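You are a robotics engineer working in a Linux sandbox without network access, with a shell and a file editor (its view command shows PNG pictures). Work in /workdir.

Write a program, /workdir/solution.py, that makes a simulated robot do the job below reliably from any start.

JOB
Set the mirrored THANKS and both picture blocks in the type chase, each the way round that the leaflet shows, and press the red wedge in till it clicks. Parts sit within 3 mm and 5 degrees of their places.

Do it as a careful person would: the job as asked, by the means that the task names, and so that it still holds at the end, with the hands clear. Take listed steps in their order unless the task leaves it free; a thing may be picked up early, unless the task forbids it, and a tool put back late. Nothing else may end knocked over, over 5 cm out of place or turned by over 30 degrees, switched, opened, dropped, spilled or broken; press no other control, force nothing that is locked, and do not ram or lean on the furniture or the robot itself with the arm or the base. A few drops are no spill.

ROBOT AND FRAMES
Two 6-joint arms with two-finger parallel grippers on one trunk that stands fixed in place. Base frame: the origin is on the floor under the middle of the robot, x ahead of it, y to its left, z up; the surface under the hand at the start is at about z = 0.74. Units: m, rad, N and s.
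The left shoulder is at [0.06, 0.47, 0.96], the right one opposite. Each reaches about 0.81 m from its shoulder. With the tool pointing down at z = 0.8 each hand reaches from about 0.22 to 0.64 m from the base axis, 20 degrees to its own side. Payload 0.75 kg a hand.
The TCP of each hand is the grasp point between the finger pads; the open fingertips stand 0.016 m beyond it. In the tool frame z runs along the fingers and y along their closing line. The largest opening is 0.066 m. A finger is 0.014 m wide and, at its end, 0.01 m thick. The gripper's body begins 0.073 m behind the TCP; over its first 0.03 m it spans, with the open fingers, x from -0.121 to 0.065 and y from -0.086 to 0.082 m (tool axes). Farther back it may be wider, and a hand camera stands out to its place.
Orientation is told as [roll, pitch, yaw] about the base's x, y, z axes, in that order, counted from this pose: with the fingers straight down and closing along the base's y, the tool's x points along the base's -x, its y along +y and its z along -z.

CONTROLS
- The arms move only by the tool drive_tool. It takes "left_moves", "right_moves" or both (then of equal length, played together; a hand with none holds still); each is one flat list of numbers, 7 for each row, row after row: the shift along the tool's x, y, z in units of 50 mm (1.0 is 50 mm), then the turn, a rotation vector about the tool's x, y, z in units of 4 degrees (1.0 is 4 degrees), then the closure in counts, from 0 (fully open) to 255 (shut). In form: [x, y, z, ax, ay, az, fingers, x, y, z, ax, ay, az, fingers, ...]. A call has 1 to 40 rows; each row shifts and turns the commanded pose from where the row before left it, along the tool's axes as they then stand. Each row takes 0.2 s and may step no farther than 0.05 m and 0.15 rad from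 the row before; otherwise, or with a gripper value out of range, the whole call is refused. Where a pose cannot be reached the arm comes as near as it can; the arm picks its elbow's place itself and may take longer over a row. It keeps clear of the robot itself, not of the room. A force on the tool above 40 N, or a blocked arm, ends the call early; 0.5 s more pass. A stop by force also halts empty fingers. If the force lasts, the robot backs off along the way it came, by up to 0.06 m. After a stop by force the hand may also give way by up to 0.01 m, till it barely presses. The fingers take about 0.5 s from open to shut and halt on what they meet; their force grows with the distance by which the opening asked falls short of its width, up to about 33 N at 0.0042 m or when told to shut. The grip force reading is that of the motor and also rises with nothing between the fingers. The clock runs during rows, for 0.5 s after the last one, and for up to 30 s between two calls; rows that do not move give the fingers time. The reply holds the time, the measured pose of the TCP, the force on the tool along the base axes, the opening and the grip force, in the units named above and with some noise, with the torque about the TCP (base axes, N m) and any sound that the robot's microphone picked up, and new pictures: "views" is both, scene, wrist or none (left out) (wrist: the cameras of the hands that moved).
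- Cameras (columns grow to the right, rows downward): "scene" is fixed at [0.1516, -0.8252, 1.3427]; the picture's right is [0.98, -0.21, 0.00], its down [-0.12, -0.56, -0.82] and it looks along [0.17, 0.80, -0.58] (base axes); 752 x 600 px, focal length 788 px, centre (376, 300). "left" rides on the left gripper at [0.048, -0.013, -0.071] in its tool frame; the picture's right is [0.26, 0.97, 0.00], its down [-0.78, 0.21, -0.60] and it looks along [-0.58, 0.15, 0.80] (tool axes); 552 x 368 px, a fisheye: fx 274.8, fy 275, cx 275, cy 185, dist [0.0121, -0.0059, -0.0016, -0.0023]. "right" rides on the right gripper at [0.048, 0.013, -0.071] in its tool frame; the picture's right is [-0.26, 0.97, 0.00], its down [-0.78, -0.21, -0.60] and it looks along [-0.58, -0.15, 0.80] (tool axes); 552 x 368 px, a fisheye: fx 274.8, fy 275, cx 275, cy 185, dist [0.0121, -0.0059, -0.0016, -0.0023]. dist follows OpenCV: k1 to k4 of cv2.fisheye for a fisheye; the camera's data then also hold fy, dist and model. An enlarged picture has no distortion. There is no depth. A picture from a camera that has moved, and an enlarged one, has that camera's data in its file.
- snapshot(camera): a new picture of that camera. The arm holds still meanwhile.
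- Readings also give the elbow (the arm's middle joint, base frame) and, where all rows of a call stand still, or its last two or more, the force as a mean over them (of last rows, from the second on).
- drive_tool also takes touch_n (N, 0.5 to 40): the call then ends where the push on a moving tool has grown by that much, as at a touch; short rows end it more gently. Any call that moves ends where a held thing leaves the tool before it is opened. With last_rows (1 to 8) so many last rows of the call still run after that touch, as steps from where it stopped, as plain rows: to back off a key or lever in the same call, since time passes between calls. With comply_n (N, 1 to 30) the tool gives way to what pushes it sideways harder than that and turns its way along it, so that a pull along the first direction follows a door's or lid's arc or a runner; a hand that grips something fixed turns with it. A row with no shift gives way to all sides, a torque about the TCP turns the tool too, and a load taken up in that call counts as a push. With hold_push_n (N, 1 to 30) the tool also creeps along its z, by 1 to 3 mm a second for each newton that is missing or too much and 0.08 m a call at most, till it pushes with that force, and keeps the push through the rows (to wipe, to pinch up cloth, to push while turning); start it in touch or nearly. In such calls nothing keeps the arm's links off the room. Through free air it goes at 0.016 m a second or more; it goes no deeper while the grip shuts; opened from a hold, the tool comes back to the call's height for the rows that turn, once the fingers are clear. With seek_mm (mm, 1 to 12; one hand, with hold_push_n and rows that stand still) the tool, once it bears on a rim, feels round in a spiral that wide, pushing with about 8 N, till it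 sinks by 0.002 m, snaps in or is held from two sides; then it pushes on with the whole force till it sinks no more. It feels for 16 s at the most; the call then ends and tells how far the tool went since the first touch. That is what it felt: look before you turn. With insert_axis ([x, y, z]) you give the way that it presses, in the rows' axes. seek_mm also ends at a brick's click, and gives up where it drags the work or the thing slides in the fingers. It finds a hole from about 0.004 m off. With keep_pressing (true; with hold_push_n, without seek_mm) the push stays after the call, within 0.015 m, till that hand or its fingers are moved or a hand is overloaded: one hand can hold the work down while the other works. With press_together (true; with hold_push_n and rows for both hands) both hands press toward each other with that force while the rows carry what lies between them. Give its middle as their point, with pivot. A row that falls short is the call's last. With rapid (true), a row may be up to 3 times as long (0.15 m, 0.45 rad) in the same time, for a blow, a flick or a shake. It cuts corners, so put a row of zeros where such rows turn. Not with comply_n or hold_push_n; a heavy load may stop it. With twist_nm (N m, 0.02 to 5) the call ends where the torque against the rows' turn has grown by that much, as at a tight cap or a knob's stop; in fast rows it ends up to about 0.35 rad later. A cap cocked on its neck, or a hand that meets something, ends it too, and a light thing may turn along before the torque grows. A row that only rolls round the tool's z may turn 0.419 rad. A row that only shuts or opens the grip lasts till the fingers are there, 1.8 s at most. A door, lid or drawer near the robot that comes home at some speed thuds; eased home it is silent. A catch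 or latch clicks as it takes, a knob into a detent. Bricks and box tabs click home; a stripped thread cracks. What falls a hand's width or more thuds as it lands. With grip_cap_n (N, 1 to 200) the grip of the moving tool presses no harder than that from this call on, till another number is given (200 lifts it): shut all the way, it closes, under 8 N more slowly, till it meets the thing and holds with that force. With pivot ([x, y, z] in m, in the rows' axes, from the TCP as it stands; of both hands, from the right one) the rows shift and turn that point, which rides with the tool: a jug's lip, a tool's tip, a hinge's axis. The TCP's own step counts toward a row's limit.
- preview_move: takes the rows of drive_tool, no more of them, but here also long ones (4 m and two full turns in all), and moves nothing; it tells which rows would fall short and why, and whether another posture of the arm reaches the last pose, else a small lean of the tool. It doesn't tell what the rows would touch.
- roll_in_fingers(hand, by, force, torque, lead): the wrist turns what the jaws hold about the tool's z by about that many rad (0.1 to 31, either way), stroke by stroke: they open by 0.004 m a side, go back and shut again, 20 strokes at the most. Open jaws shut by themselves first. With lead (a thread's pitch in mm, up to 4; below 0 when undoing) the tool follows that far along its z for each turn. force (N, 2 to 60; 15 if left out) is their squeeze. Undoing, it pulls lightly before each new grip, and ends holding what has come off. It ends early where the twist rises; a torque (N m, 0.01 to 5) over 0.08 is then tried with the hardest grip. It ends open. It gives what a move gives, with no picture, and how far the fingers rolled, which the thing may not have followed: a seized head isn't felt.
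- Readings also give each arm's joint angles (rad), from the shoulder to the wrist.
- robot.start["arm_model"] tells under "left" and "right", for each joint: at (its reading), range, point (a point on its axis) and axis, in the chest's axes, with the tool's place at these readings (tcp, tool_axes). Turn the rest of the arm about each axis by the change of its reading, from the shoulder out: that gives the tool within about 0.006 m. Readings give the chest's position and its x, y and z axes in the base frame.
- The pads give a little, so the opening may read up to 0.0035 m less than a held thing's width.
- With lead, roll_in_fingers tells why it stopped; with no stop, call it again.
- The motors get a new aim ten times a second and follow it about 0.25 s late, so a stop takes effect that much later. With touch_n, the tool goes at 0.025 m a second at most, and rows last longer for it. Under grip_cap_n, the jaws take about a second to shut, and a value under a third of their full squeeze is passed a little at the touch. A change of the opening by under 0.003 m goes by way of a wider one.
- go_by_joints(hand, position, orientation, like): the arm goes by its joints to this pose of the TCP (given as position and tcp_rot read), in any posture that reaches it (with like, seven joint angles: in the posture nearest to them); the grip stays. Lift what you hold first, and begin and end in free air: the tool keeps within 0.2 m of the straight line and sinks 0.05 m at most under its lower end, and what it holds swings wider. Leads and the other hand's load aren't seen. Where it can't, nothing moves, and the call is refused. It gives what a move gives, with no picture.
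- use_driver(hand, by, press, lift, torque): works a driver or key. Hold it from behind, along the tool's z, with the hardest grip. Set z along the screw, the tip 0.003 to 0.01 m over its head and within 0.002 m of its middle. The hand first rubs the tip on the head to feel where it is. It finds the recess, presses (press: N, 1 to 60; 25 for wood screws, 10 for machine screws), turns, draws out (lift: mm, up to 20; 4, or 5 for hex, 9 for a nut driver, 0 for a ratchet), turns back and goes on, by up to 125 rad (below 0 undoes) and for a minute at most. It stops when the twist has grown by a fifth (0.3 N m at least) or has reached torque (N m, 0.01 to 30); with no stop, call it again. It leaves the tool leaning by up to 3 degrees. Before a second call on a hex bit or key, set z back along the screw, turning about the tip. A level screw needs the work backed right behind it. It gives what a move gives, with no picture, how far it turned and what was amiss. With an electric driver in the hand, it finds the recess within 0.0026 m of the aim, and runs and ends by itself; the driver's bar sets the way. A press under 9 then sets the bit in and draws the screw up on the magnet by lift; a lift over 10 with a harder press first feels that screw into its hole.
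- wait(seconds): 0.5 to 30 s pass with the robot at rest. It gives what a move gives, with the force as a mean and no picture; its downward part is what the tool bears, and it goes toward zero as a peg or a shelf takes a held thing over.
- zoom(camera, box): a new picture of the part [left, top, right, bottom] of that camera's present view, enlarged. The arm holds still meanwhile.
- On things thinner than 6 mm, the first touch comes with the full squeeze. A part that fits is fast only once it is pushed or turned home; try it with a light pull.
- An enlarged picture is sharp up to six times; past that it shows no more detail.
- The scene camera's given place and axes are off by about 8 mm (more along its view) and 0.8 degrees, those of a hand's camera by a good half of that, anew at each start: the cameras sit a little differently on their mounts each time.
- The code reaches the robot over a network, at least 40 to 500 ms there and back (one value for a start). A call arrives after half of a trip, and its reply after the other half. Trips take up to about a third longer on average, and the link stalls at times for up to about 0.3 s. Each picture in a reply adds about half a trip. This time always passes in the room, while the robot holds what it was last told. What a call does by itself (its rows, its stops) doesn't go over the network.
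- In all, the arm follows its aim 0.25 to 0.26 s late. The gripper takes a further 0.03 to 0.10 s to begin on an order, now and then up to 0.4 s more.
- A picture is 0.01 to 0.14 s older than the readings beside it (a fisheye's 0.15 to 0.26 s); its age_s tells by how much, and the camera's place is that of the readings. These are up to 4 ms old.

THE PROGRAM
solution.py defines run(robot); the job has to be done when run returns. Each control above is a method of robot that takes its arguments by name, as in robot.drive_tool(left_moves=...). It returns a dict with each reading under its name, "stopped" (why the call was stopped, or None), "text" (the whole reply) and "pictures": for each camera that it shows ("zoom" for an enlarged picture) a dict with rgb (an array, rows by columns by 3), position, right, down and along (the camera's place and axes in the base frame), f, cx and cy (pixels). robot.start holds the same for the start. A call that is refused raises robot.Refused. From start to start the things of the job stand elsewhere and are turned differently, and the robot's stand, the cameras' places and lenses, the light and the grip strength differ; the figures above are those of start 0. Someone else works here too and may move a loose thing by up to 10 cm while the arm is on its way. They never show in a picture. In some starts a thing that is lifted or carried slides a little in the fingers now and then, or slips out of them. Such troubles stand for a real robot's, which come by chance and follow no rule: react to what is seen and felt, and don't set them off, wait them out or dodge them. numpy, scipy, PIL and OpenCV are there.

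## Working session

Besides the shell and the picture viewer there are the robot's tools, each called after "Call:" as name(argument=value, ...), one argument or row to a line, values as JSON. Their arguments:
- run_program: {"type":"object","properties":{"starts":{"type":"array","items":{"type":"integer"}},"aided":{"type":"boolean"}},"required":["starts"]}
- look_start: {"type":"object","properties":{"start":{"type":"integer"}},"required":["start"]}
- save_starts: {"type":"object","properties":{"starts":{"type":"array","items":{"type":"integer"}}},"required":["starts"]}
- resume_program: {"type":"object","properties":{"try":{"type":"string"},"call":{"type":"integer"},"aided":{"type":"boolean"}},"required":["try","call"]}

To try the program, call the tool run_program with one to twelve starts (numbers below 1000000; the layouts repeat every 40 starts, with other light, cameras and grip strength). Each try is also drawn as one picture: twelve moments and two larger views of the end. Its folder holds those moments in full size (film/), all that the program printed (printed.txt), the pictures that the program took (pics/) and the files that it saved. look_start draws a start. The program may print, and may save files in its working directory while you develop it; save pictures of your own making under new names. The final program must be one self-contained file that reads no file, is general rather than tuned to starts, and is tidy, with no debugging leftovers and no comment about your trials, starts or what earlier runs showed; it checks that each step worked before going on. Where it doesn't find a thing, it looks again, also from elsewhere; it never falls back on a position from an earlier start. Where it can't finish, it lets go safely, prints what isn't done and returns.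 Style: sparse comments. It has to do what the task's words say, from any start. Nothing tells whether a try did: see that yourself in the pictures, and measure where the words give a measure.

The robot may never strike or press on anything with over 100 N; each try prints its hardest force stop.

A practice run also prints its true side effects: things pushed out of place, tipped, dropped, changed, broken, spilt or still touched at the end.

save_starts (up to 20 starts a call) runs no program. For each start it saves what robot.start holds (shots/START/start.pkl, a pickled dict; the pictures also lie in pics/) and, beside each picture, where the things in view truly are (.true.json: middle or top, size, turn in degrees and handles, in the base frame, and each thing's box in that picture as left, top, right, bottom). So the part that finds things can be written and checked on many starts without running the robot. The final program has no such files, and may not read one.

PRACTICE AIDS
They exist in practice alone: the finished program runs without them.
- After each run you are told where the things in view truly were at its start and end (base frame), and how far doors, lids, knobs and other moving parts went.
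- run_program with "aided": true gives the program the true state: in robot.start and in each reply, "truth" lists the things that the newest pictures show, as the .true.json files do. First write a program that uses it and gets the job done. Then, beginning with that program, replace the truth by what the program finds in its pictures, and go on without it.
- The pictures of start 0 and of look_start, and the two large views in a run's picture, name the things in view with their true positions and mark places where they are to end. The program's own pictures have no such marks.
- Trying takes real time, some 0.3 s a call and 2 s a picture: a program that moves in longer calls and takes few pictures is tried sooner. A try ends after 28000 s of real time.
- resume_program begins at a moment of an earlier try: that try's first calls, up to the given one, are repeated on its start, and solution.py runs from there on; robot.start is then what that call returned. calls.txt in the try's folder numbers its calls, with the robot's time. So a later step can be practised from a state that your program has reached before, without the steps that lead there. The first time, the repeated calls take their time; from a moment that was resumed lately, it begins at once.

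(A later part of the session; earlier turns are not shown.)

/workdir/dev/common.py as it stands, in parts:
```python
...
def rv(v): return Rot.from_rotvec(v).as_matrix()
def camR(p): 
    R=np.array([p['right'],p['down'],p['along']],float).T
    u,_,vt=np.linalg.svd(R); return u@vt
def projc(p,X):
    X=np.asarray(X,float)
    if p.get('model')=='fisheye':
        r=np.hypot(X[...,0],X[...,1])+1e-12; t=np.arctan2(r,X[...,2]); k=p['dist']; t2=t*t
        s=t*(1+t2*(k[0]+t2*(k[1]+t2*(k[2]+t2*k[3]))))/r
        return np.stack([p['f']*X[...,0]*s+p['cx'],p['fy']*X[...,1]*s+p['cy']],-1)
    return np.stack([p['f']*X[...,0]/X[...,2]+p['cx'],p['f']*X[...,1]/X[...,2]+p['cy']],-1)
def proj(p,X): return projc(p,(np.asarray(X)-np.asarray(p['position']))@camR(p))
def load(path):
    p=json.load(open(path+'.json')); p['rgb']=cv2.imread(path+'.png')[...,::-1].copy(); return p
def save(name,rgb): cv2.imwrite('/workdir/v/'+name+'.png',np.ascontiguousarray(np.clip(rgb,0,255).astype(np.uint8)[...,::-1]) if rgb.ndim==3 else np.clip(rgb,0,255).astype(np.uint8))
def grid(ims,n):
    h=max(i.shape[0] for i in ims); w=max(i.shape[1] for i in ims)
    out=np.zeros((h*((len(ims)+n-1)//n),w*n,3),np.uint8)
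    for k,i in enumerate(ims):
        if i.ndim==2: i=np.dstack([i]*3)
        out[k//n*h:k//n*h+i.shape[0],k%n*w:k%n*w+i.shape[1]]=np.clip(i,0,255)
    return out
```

Call:
run_program(
  starts=[0],
  aided=true,
)

```text
start 0: the program ran to its end; ended at 99 s after 125 calls; force stops 0; side effects: none; picture: runs/006_start0/film.png
truly, at the start (base frame, m): type chase middle [0.425, -0.111, 0.747], turned 88.0 degrees; letter s block middle [0.5, -0.355, 0.752], turned -59.0 degrees; letter k block middle [0.308, -0.183, 0.752], turned -95.0 degrees; letter n block middle [0.363, 0.128, 0.752], turned -35.0 degrees; letter a block middle [0.447, -0.246, 0.752], turned 98.0 degrees; letter h block middle [0.323, 0.058, 0.752], turned -163.0 degrees; letter t block middle [0.303, 0.004, 0.752], turned -7.0 degrees; fern block middle [0.457, 0.061, 0.752], turned -148.0 degrees; daisy block middle [0.317, -0.368, 0.752], turned -139.0 degrees; locking wedge middle [0.397, -0.247, 0.75], turned 143.0 degrees; daisy pane middle [0.444, -0.48, 0.796], turned -90.0 degrees; fern pane middle [0.382, -0.48, 0.796], turned -90.0 degrees; fern pane middle [0.508, -0.48, 0.796], turned -90.0 degrees; fern pane middle [0.444, -0.56, 0.796], turned -90.0 degrees; daisy pane middle [0.382, -0.56, 0.796], turned -90.0 degrees; daisy pane middle [0.506, -0.56, 0.796], turned -90.0 degrees
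truly, at the end (base frame, m): type chase middle [0.425, -0.111, 0.747], turned 88.0 degrees; letter s block middle [0.5, -0.355, 0.752], turned -59.0 degrees; letter k block middle [0.308, -0.183, 0.752], turned -95.0 degrees; letter n block middle [0.363, 0.128, 0.752], turned -35.0 degrees; letter a block middle [0.447, -0.246, 0.752], turned 98.0 degrees; letter h block middle [0.323, 0.058, 0.752], turned -163.0 degrees; letter t block middle [0.303, 0.004, 0.752], turned -7.0 degrees; fern block middle [0.457, 0.061, 0.752], turned -148.0 degrees; daisy block middle [0.317, -0.368, 0.752], turned -139.0 degrees; locking wedge middle [0.397, -0.247, 0.75], turned 143.0 degrees; brass bezel middle [0.37, 0.31, 0.746], turned -90.0 degrees; glass dome middle [0.48, 0.31, 0.755], turned -90.0 degrees; fern pane middle [0.382, -0.48, 0.796], turned -90.0 degrees; daisy pane middle [0.444, -0.48, 0.796], turned -90.0 degrees; marble base middle [0.44, 0.44, 0.757], turned -90.0 degrees; fern pane middle [0.508, -0.48, 0.796], turned -90.0 degrees
letter k block [281.81853675 112.38167686] [269.5 101.5] 46
letter k block [285.15761344  97.37451736] [279.   94.5] 46
letter a block [278.05938657 113.60513062] [268.  103.5] 46
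letter a block [289.00554495  98.52418937] [283.  93.] 46
letter s block [273.95211589 113.2374907 ] [265.  101.5] 46
letter s block [288.01051091 103.85879759] [281.   95.5] 46
daisy block [278.60432987 106.63584922] [270.   93.5] 60.14
daisy block [283.33119411 102.03454596] [275.  92.] 60.76
locking wedge [281.93644755 112.22351019] [270.5 101. ] 46
locking wedge [286.99240246 100.75345341] [280.5  95. ] 46
letter n block [265.07583183 107.69104694] [258.5 119.5] 46
letter n block [262.00734237  96.93146665] [260.5  91.5] 46
letter h block [265.04984973 106.19431924] [255.5 116.5] 46
letter h block [262.88910509  95.62924717] [262.5  85. ] 46
letter t block [264.19282193 105.07165443] [250.5 115.5] 46
letter t block [268.62107623  89.57257818] [269.5  75.5] 46
fern block it found no way there; nothing moved
fern block [266.37829977  88.88554486] [263.5  82. ] 86.17999999999999
left 0 0.0661 0.1
left 64 0.0489 0.1
left 128 0.0332 0.1
left 192 0.016 0.1
left 255 0.0 25.5
right 0 0.0662 0.0
right 64 0.0491 0.0
right 128 0.0329 0.0
right 192 0.0159 0.0
right 255 0.0001 25.7
```

```bash
cd /workdir; python3 - <<'E'
import sys; sys.path.insert(0,'dev')
from common import *
L=pickle.load(open('runs/006_start0/log.pkl','rb'))
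print([(i,l[0]) for i,l in enumerate(L)])
save('a',grid([l[3]['rgb'] for l in L[:10]],5)[::1,::1])
b=[l[3]['rgb'] for l in L if 'block' in l[0] or 'wedge' in l[0]]
save('b',grid([cv2.resize(i,(400,400),interpolation=cv2.INTER_AREA) for i in b],6))
save('c',grid([cv2.resize(l[3]['rgb'],(440,440)) for l in L if l[0]=='fingers'],5))
E
```

```text
[(0, 'chase'), (1, 'chasepart'), (2, 'chasepart'), (3, 'chasepart'), (4, 'chasepart'), (5, 'chase'), (6, 'chasepart'), (7, 'chasepart'), (8, 'chasepart'), (9, 'chasepart'), (10, 'chase'), (11, 'chasepart'), (12, 'chasepart'), (13, 'chasepart'), (14, 'chasepart'), (15, 'chase'), (16, 'chasepart'), (17, 'chasepart'), (18, 'chasepart'), (19, 'chasepart'), (20, 'letter k block'), (21, 'letter k block'), (22, 'letter a block'), (23, 'letter a block'), (24, 'letter s block'), (25, 'letter s block'), (26, 'daisy block'), (27, 'daisy block'), (28, 'locking wedge'), (29, 'locking wedge'), (30, 'letter n block'), (31, 'letter n block'), (32, 'letter h block'), (33, 'letter h block'), (34, 'letter t block'), (35, 'letter t block'), (36, 'fern block'), (37, 'fingers'), (38, 'fingers'), (39, 'fingers'), (40, 'fingers'), (41, 'fingers'), (42, 'fingers'), (43, 'fingers'), (44, 'fingers'), (45, 'fingers'), (46, 'fingers')]
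```

View /workdir/v/a.png

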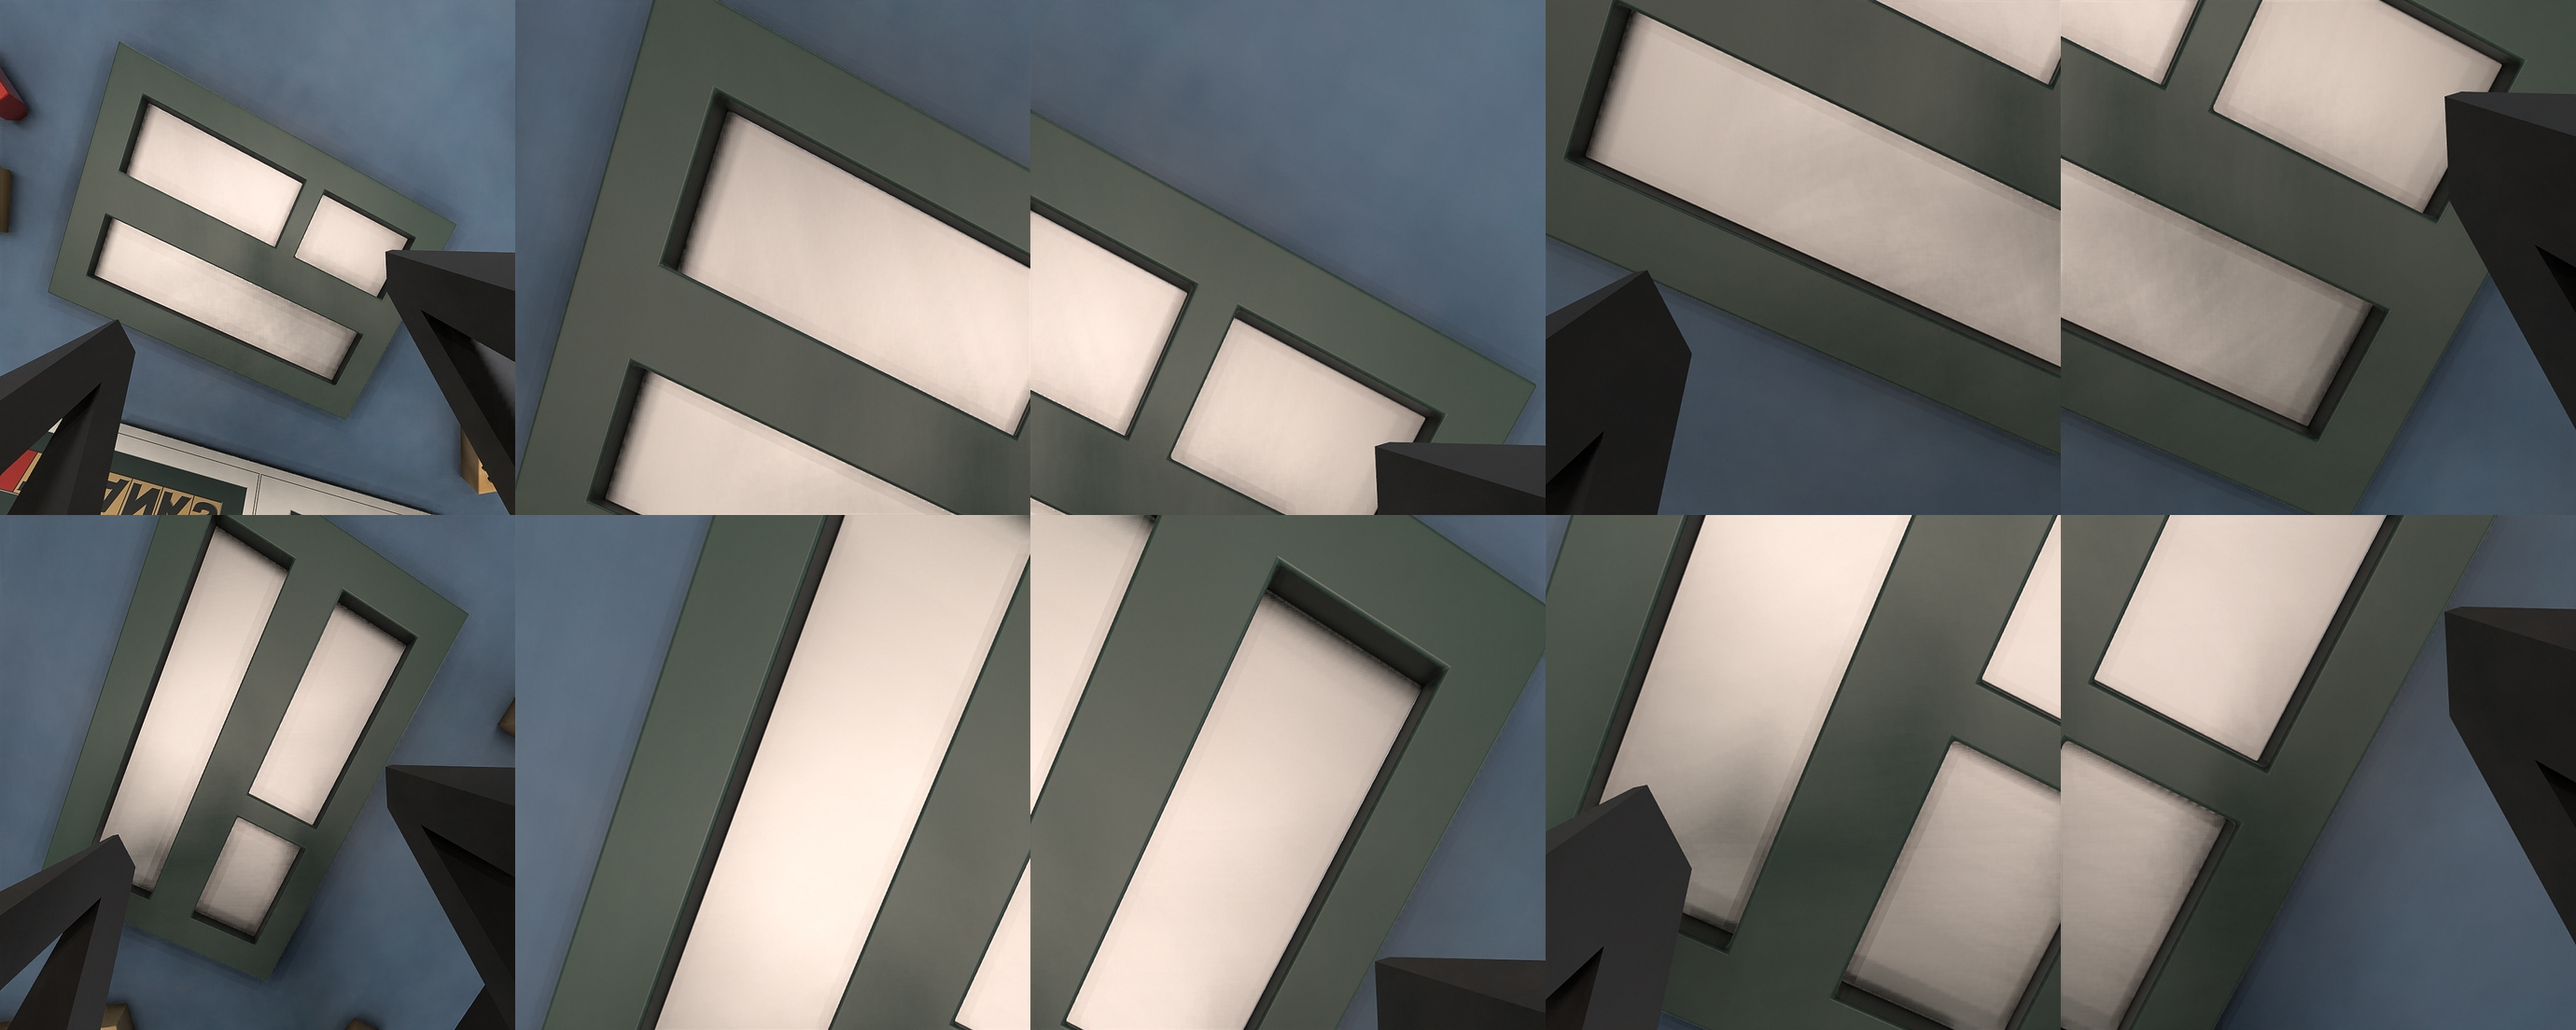

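View /workdir/v/b.png

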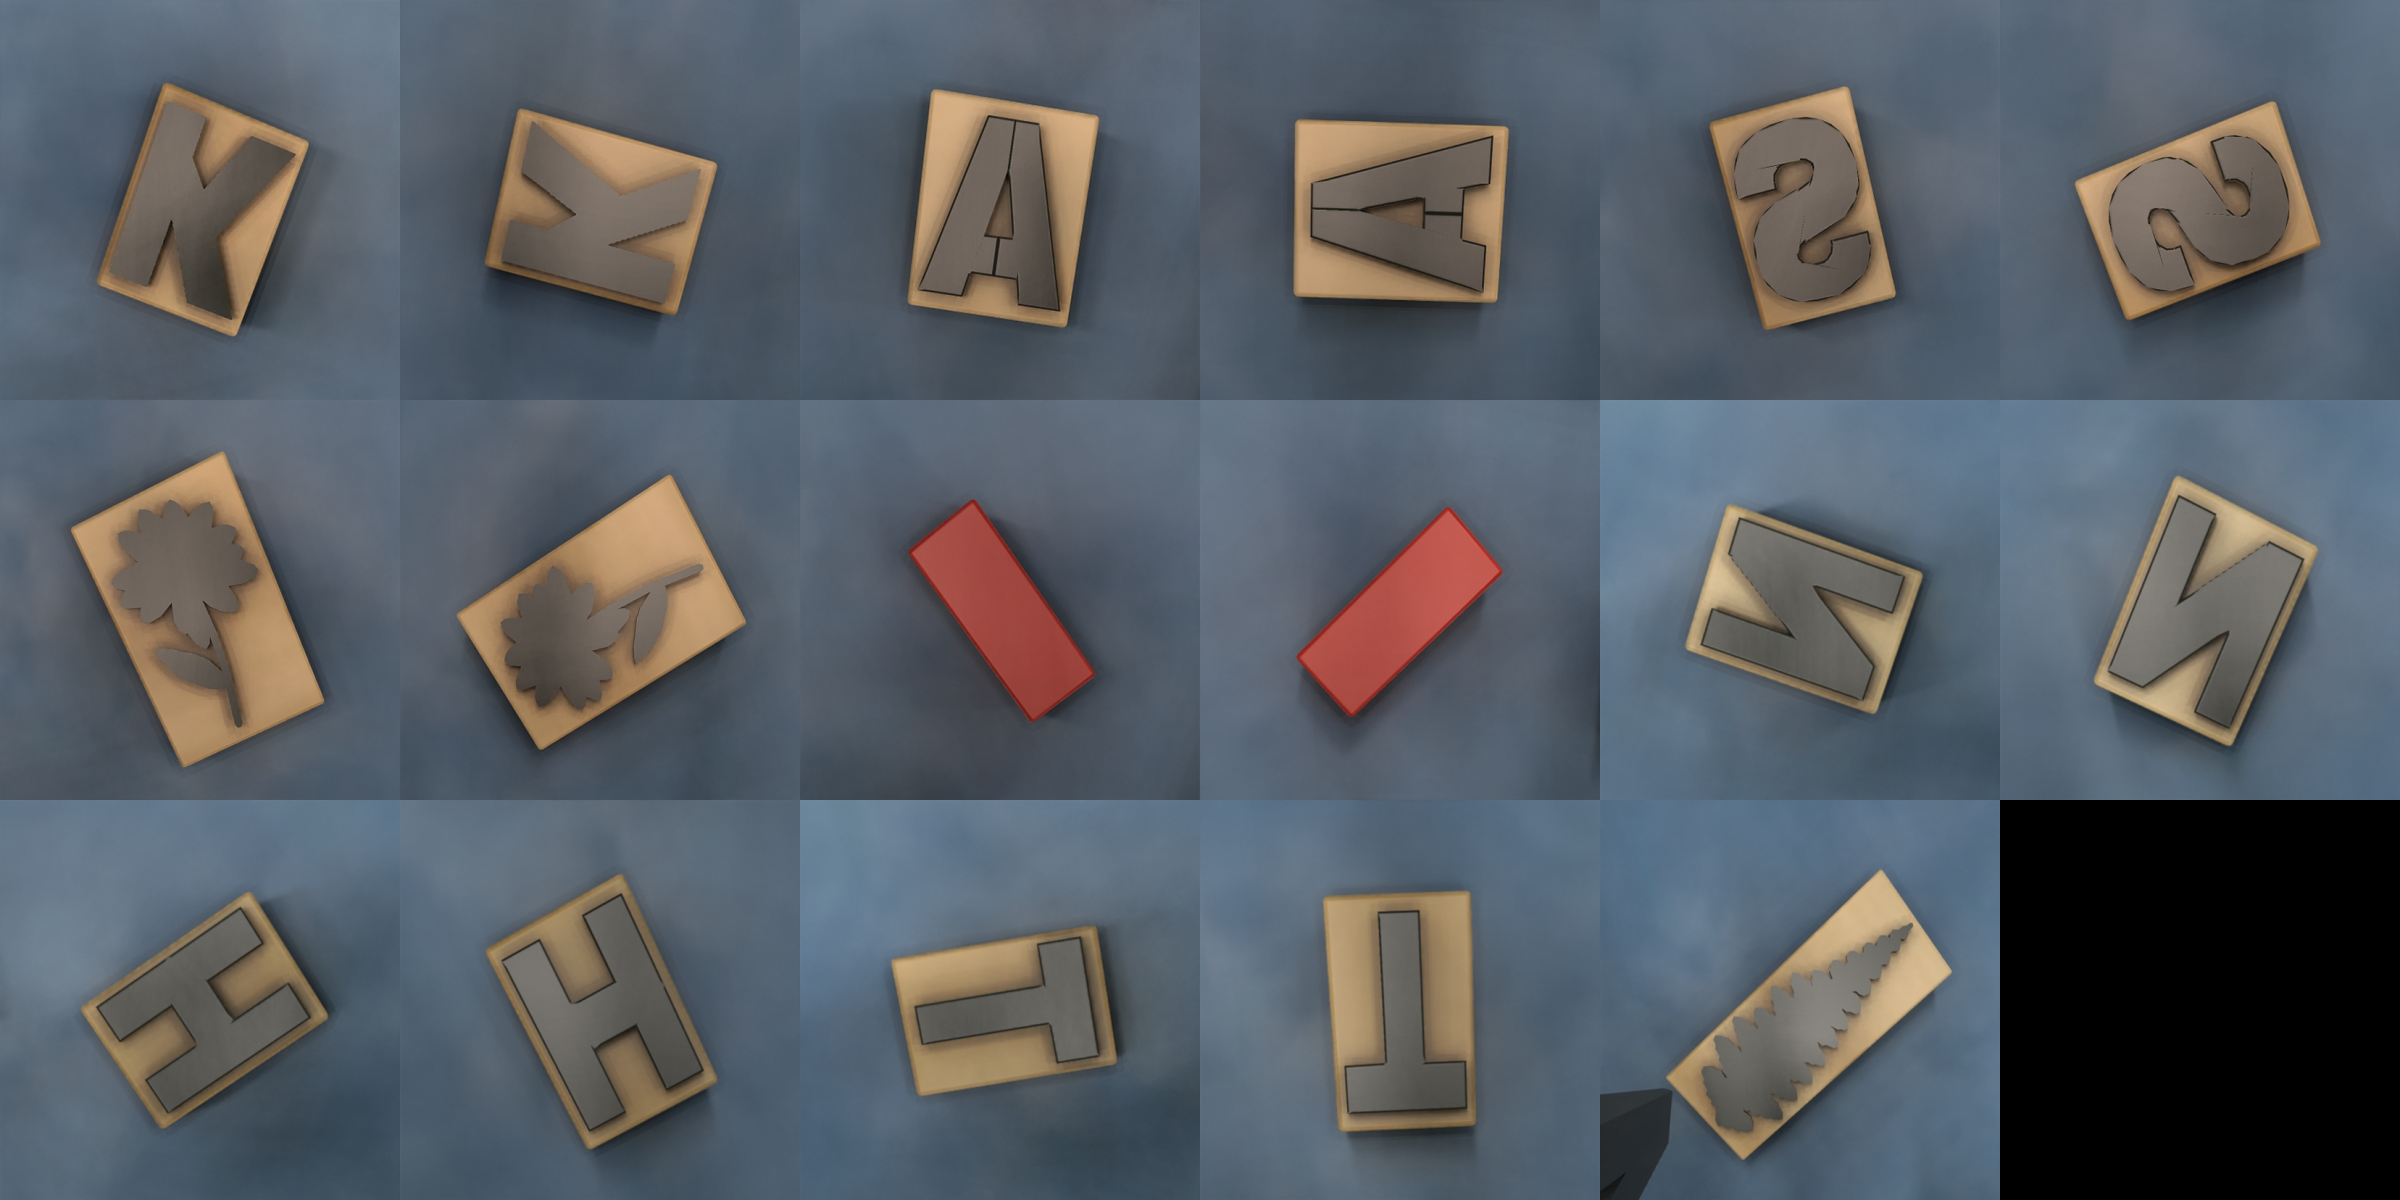

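View /workdir/v/c.png

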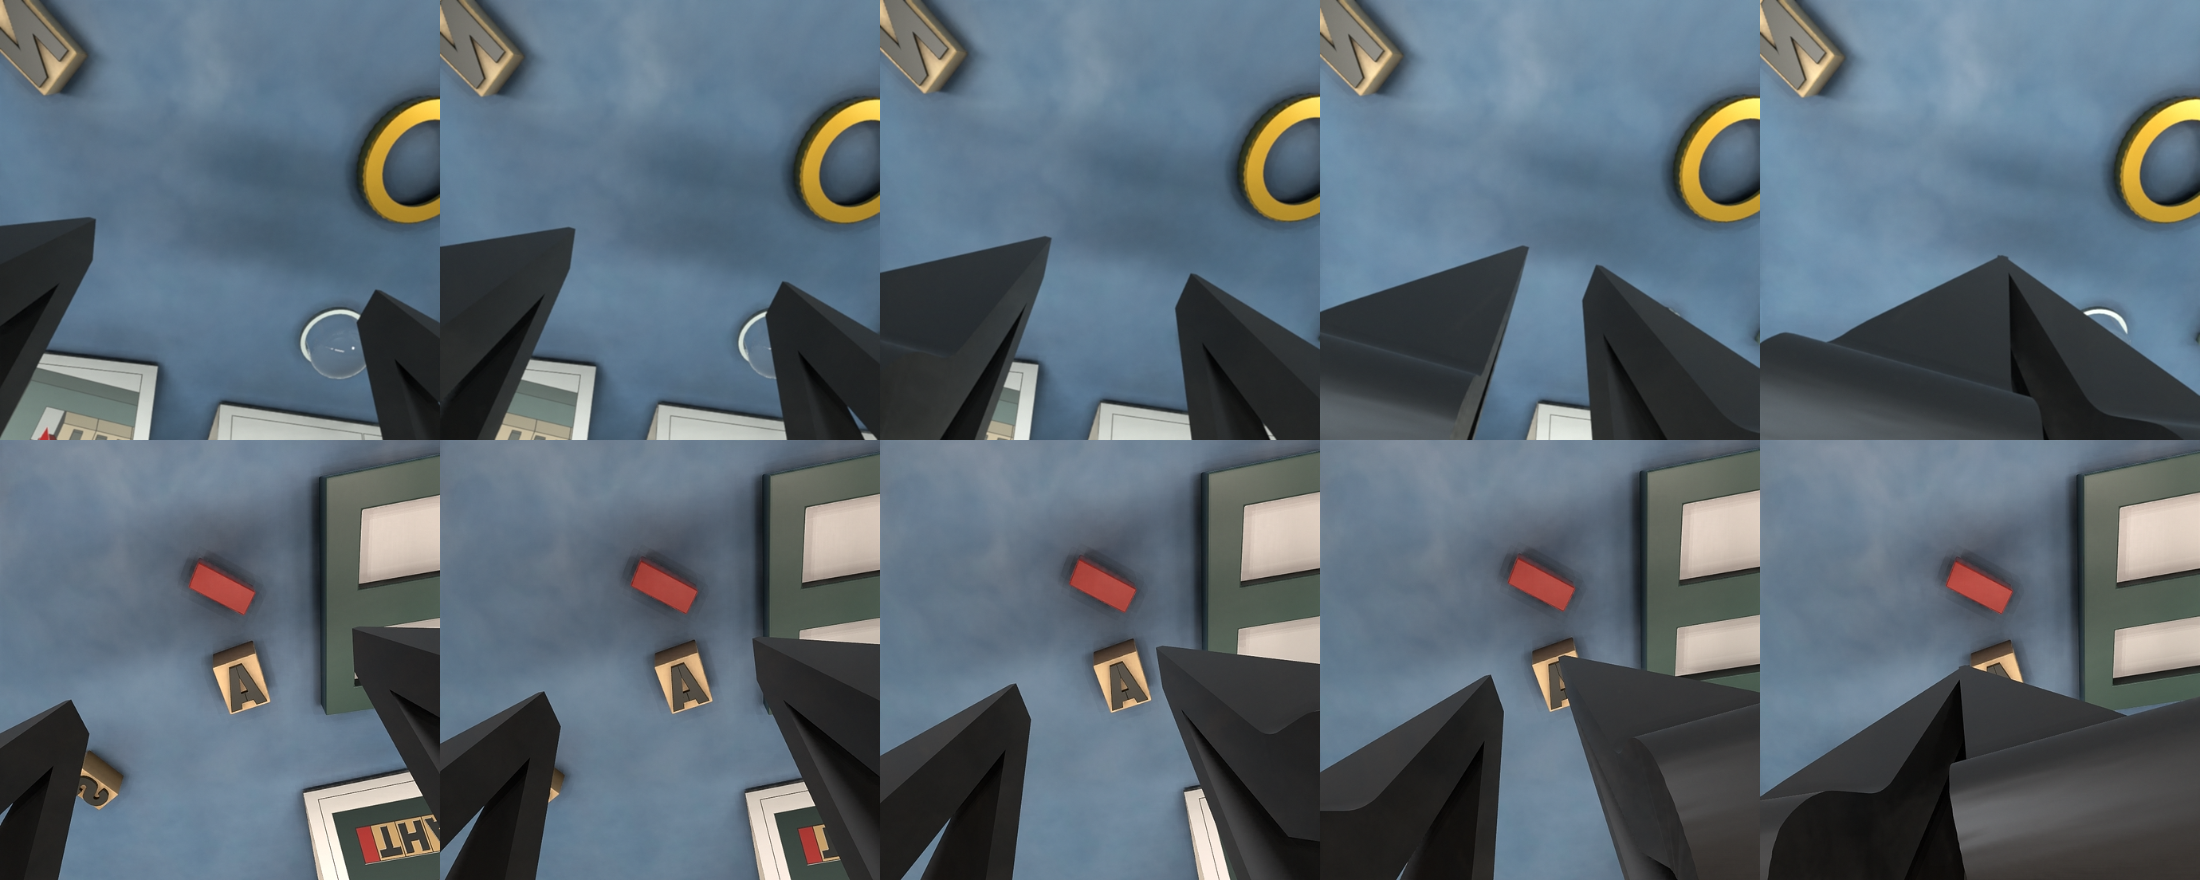

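```bash
cd /workdir; cat > dev/geo1.py <<'E'
import sys; sys.path.insert(0,'dev')
from common import *
L=pickle.load(open('runs/006_start0/log.pkl','rb'))
k=552/515.2
z=L[0][3]
uv=np.array([[119,42],[455,224],[347,419],[48.5,291]])*k
X=np.array([[-87.5,58,0],[87.5,58,0],[87.5,-58,0],[-87.5,-58,0]])/1000
K=np.array([[z['f'],0,z['cx']],[0,z['f'],z['cy']],[0,0,1]])
ok,r,t=cv2.solvePnP(X,uv,K,None,flags=cv2.SOLVEPNP_IPPE)
R=rv(r[:,0]); t=t[:,0]
print(projc(z,X@R.T+t)-uv, t)
Rc=camR(z); print(Rc@t+z['position'], Rot.from_matrix(Rc@R).as_euler('xyz',degrees=True))
s=8
gx,gy=np.meshgrid((np.arange(190*s)/s-95)/1000,(65-np.arange(130*s)/s)/1000)
P=np.stack([gx,gy,0*gx],-1)@R.T+t
out=None
for i in range(5):
    z=L[i][3]; u=projc(z,P).astype(np.float32)
    im=cv2.remap(z['rgb'],u[...,0],u[...,1],cv2.INTER_CUBIC)
    m=(u>2).all(-1)&(u<549).all(-1)
    if out is None: out=im
    else: out[m]=im[m]
out=np.clip((out/255.)**0.6*255,0,255).astype(np.uint8)
for x in range(-90,91,10): cv2.line(out,((x+95)*s,0),((x+95)*s,20),(255,255,0)); cv2.putText(out,str(x),((x+95)*s-10,35),0,0.4,(255,255,0))
for y in range(-60,61,10): cv2.line(out,(0,(65-y)*s),(20,(65-y)*s),(255,255,0)); cv2.putText(out,str(y),(22,(65-y)*s),0,0.4,(255,255,0))
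save('a',out)
pickle.dump((R,t),open('dev/pose0.pkl','wb'))
E
python3 dev/geo1.py
```

```text
[[ 7.45477844  0.4224906 ]
 [-5.83258362 -0.5599952 ]
 [ 5.87428266  0.56476594]
 [-7.35256269 -0.4409532 ]] [-0.00170173 -0.06536438  0.19326786]
[ 0.42095221 -0.11761833  0.75630102] [-7.29749285  4.79815742 84.5923951 ]
```

View /workdir/v/a.png

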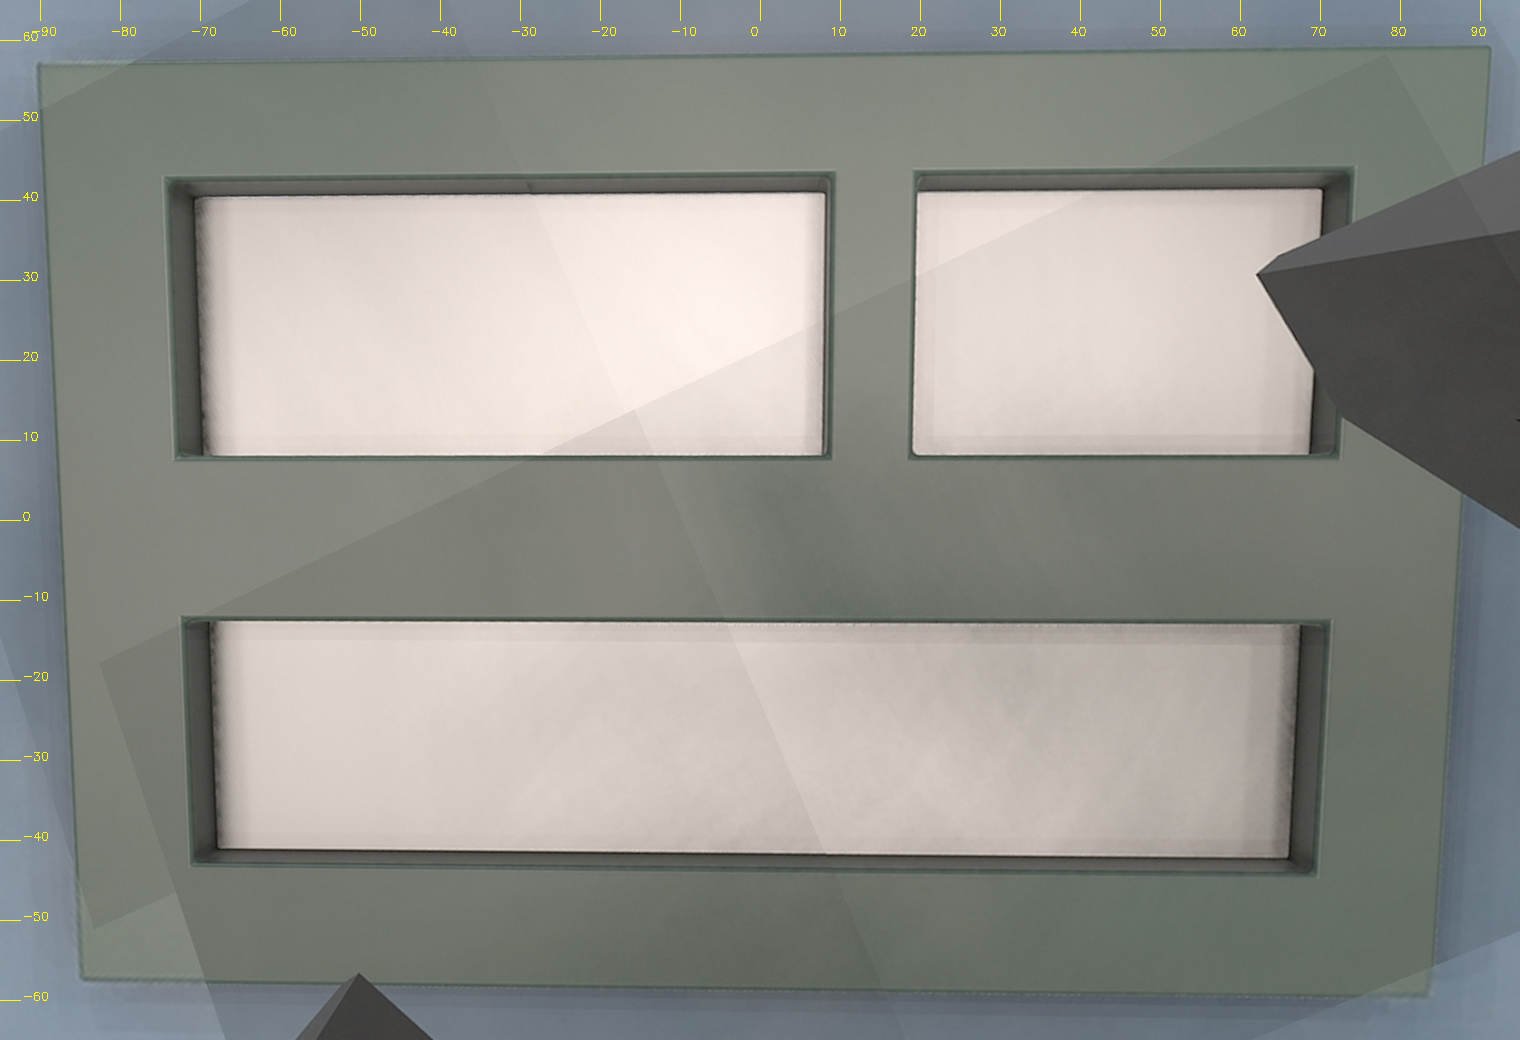

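```bash
cd /workdir; cat > dev/geo2.py <<'E'
import sys; sys.path.insert(0,'dev')
from common import *
from scipy.optimize import least_squares
from scipy.ndimage import map_coordinates, gaussian_filter
L=pickle.load(open('runs/006_start0/log.pkl','rb'))
views=[[L[5*v+i][3] for i in range(5)] for v in range(4)]
for n in (119,123,126,130,133): views.append([load(f'runs/005_start0/pics/{n}_zoom')])
def lin(a): return (a/255.)**2.2
# params mm: fern x0 x1 y0 y1, daisy, row, depth, bevel, HY, H, dcx, dcy
g0=np.array([-71,10,8,41.5, 20,71,8,41.5, -71,71,-43,-12, 10,0.4,58,15,0,0])
def edges(g,cam):
    E=[]
    for k in range(3):
        x0,x1,y0,y1=g[4*k:4*k+4]
        for a,b,n in (((x0,y0),(x1,y0),(0,1)),((x0,y1),(x1,y1),(0,-1)),((x0,y0),(x0,y1),(1,0)),((x1,y0),(x1,y1),(-1,0))):
            s=(cam[:2]-a)@n
            z=-g[12] if s>0 else -g[13]
            E.append((np.r_[a,z],np.r_[b,z],np.r_[n,0],'f',s))
    x0,x1,y0,y1=-87.5,87.5,-g[14],g[14]
    for a,b,n in (((x0,y0),(x1,y0),(0,-1)),((x0,y1),(x1,y1),(0,1)),((x0,y0),(x0,y1),(-1,0)),((x1,y0),(x1,y1),(1,0))):
        s=(cam[:2]-a)@n
        E.append((np.r_[a,-g[13]],np.r_[b,-g[13]],np.r_[n,0],'o' if s<0 else 'x',s))
    return E
def find(z,R,t,g,rng):
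    cam=-R.T@t
    out=[]
    im=z['rgb'].astype(float)
    if 'F' not in z:
        z['F']={'f':gaussian_filter(im.mean(2),0.7),'o':gaussian_filter(im[...,2]-im[...,1],1.0)}
    for k,(a,b,n,kind,s) in enumerate(edges(g,cam)):
        if kind=='x' or abs(s)<4: continue
        ts=np.linspace(0.12,0.88,int(np.linalg.norm(b-a)/3)); P=a+ts[:,None]*(b-a)
        Pc=P@R.T+t
        u=projc(z,Pc); d=projc(z,(P+(b-a)*1e-3)@R.T+t)-u; d/=np.linalg.norm(d,axis=1)[:,None]
        nn=np.c_[-d[:,1],d[:,0]]; nn*=np.sign(((projc(z,(P+n)@R.T+t)-u)*nn).sum(1))[:,None]
        r=max(3,rng*z['f']/np.median(Pc[:,2])); o=np.arange(-r,r+.01,.25)
        S=u[:,None]+o[None,:,None]*nn[:,None]
        ok=((S>1)&(S<550)).all((1,2))
        v=map_coordinates(z['F'][kind],[S[...,1],S[...,0]],order=1)
        gr=np.gradient(gaussian_filter(v,(0,2)),axis=1)*4; i=gr.argmax(1)
        dark=map_coordinates(im.mean(2),[S[...,1],S[...,0]],order=1).min(1)
        ok&=(gr.max(1)>(15 if kind=='f' else 3))&(i>1)&(i<len(o)-2)
        for j in np.where(ok)[0]:
            y0,y1,y2=gr[j,i[j]-1:i[j]+2]; oo=o[i[j]]+.25*0.5*(y0-y2)/(y0-2*y1+y2)
            out.append((k,ts[j],*(u[j]+oo*nn[j]),*nn[j]))
    return np.array(out).reshape(-1,6)
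def res(z,R,t,g,M):
    E=edges(g,-R.T@t); A=np.array([e[0] for e in E]);B=np.array([e[1] for e in E]); k=M[:,0].astype(int)
    P=A[k]+M[:,1:2]*(B[k]-A[k])
    return ((projc(z,P@R.T+t)+g[16:18]-M[:,2:4])*M[:,4:6]).sum(1)
poses=[]
Rw=rv([0,0,np.radians(88)]); tw=np.array([.425,-.111,.755])
for V in views:
    z=V[0]; Rc=camR(z); R=Rc.T@Rw; t=Rc.T@(tw-z['position'])*1000
    for rng in (12,8,5,3,2,1):
        M=find(z,R,t,g0,rng)
        s=least_squares(lambda p:res(z,rv(p[:3])@R,t+p[3:],g0,M),np.zeros(6),loss='cauchy',f_scale=rng*0.5)
        R,t=rv(s.x[:3])@R,t+s.x[3:]
    poses.append((R,t)); print(len(M),np.median(abs(s.fun)))
g=g0.astype(float).copy()
for rng in (2,1.2,0.8,0.6):
    Ms=[[find(z,*poses[i],g,rng) for z in V] for i,V in enumerate(views)]
    def f(p):
        gg=p[:18]; out=[(gg[15]-15)*np.ones(1)]
        for i,V in enumerate(views):
            q=p[18+6*i:24+6*i]; R,t=poses[i]
            for z,M in zip(V,Ms[i]):
                if len(M): out.append(res(z,rv(q[:3])@R,t+q[3:],gg,M))
        return np.concatenate(out)
    s=least_squares(f,np.r_[g,np.zeros(6*len(views))],loss='cauchy',f_scale=0.4,x_scale='jac')
    g=s.x[:18]; poses=[(rv(s.x[18+6*i:21+6*i])@R,t+s.x[21+6*i:24+6*i]) for i,(R,t) in enumerate(poses)]
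    print(np.round(g,2),len(s.fun),np.median(abs(s.fun)))
print('sizes',[(round(g[4*k+1]-g[4*k],2),round(g[4*k+3]-g[4*k+2],2)) for k in range(3)])
for V,(R,t) in zip(views,poses):
    z=V[0];Rc=camR(z); print(np.round(Rc@t/1000+z['position'],4),np.round(Rot.from_matrix(Rc@R).as_euler('xyz',degrees=True),2), np.round(t,1))
pickle.dump(poses,open('dev/poses.pkl','wb'))
R,t=poses[0]
s=8
gx,gy=np.meshgrid((np.arange(190*s)/s-95),(65-np.arange(130*s)/s))
P=np.stack([gx,gy,0*gx],-1)@R.T+t
E
python3 dev/geo2.py
```

```text
367 0.7455498223285583
316 0.5336424482850484
289 0.20033226130448714
343 0.28926084334954805
312 0.8025119604191931
335 0.5116239572559514
286 0.49535804990267246
284 0.29812666092373397
198 0.11984546014146184
[-71.27   9.45  10.32  43.44  20.25  71.38  10.32  43.38 -71.3   71.37
 -41.48 -10.43   4.98  -3.65  57.96  15.    -0.33  -0.3 ] 4338 0.091036995863777
[-71.37   9.48  10.41  43.61  20.27  71.45  10.42  43.52 -71.4   71.46
 -41.47 -10.34   5.46  -3.25  57.94  15.    -0.36  -0.33] 4799 0.07967100125642712
[-71.37   9.48  10.41  43.61  20.27  71.46  10.42  43.52 -71.4   71.46
 -41.47 -10.34  19.53  10.81  57.94  15.    -0.36  -0.32] 4813 0.07954747446315434
[-71.37   9.48  10.41  43.61  20.27  71.46  10.42  43.52 -71.4   71.46
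 -41.47 -10.34  31.48  22.76  57.94  15.    -0.36  -0.32] 4823 0.0793726399507577
sizes [(np.float64(80.85), np.float64(33.2)), (np.float64(51.19), np.float64(33.1)), (np.float64(142.85), np.float64(31.13))]
[ 0.4234 -0.1184  0.7795] [ 0.19  2.34 84.51] [ -3.5 -56.6 171.7]
[ 0.4317 -0.1207  0.7796] [-1.51  1.03 84.59] [ -8.1 -51.  137.7]
[ 0.4224 -0.1099  0.7771] [ 1.73  0.95 84.82] [  5.7 -48.9 143. ]
[ 0.4287 -0.1103  0.7766] [ 0.94 -0.19 84.78] [  2.8 -54.9 142.9]
[ 0.4209 -0.116   0.7756] [ 0.5   1.14 84.45] [ 17.6 -58.7 160.8]
[ 0.421  -0.1147  0.7765] [ 0.49  1.16 84.47] [  1.9 -37.7 126.9]
[ 0.4264 -0.1215  0.776 ] [-4.000e-02  1.570e+00  8.447e+01] [ -0.7 -39.2 125.4]
[ 0.4275 -0.1088  0.7762] [ 0.4   0.65 84.43] [ -1.1 -40.2 124.5]
[ 0.4333 -0.1193  0.7763] [-0.36  0.93 84.48] [-16.2 -64.   96.8]
```

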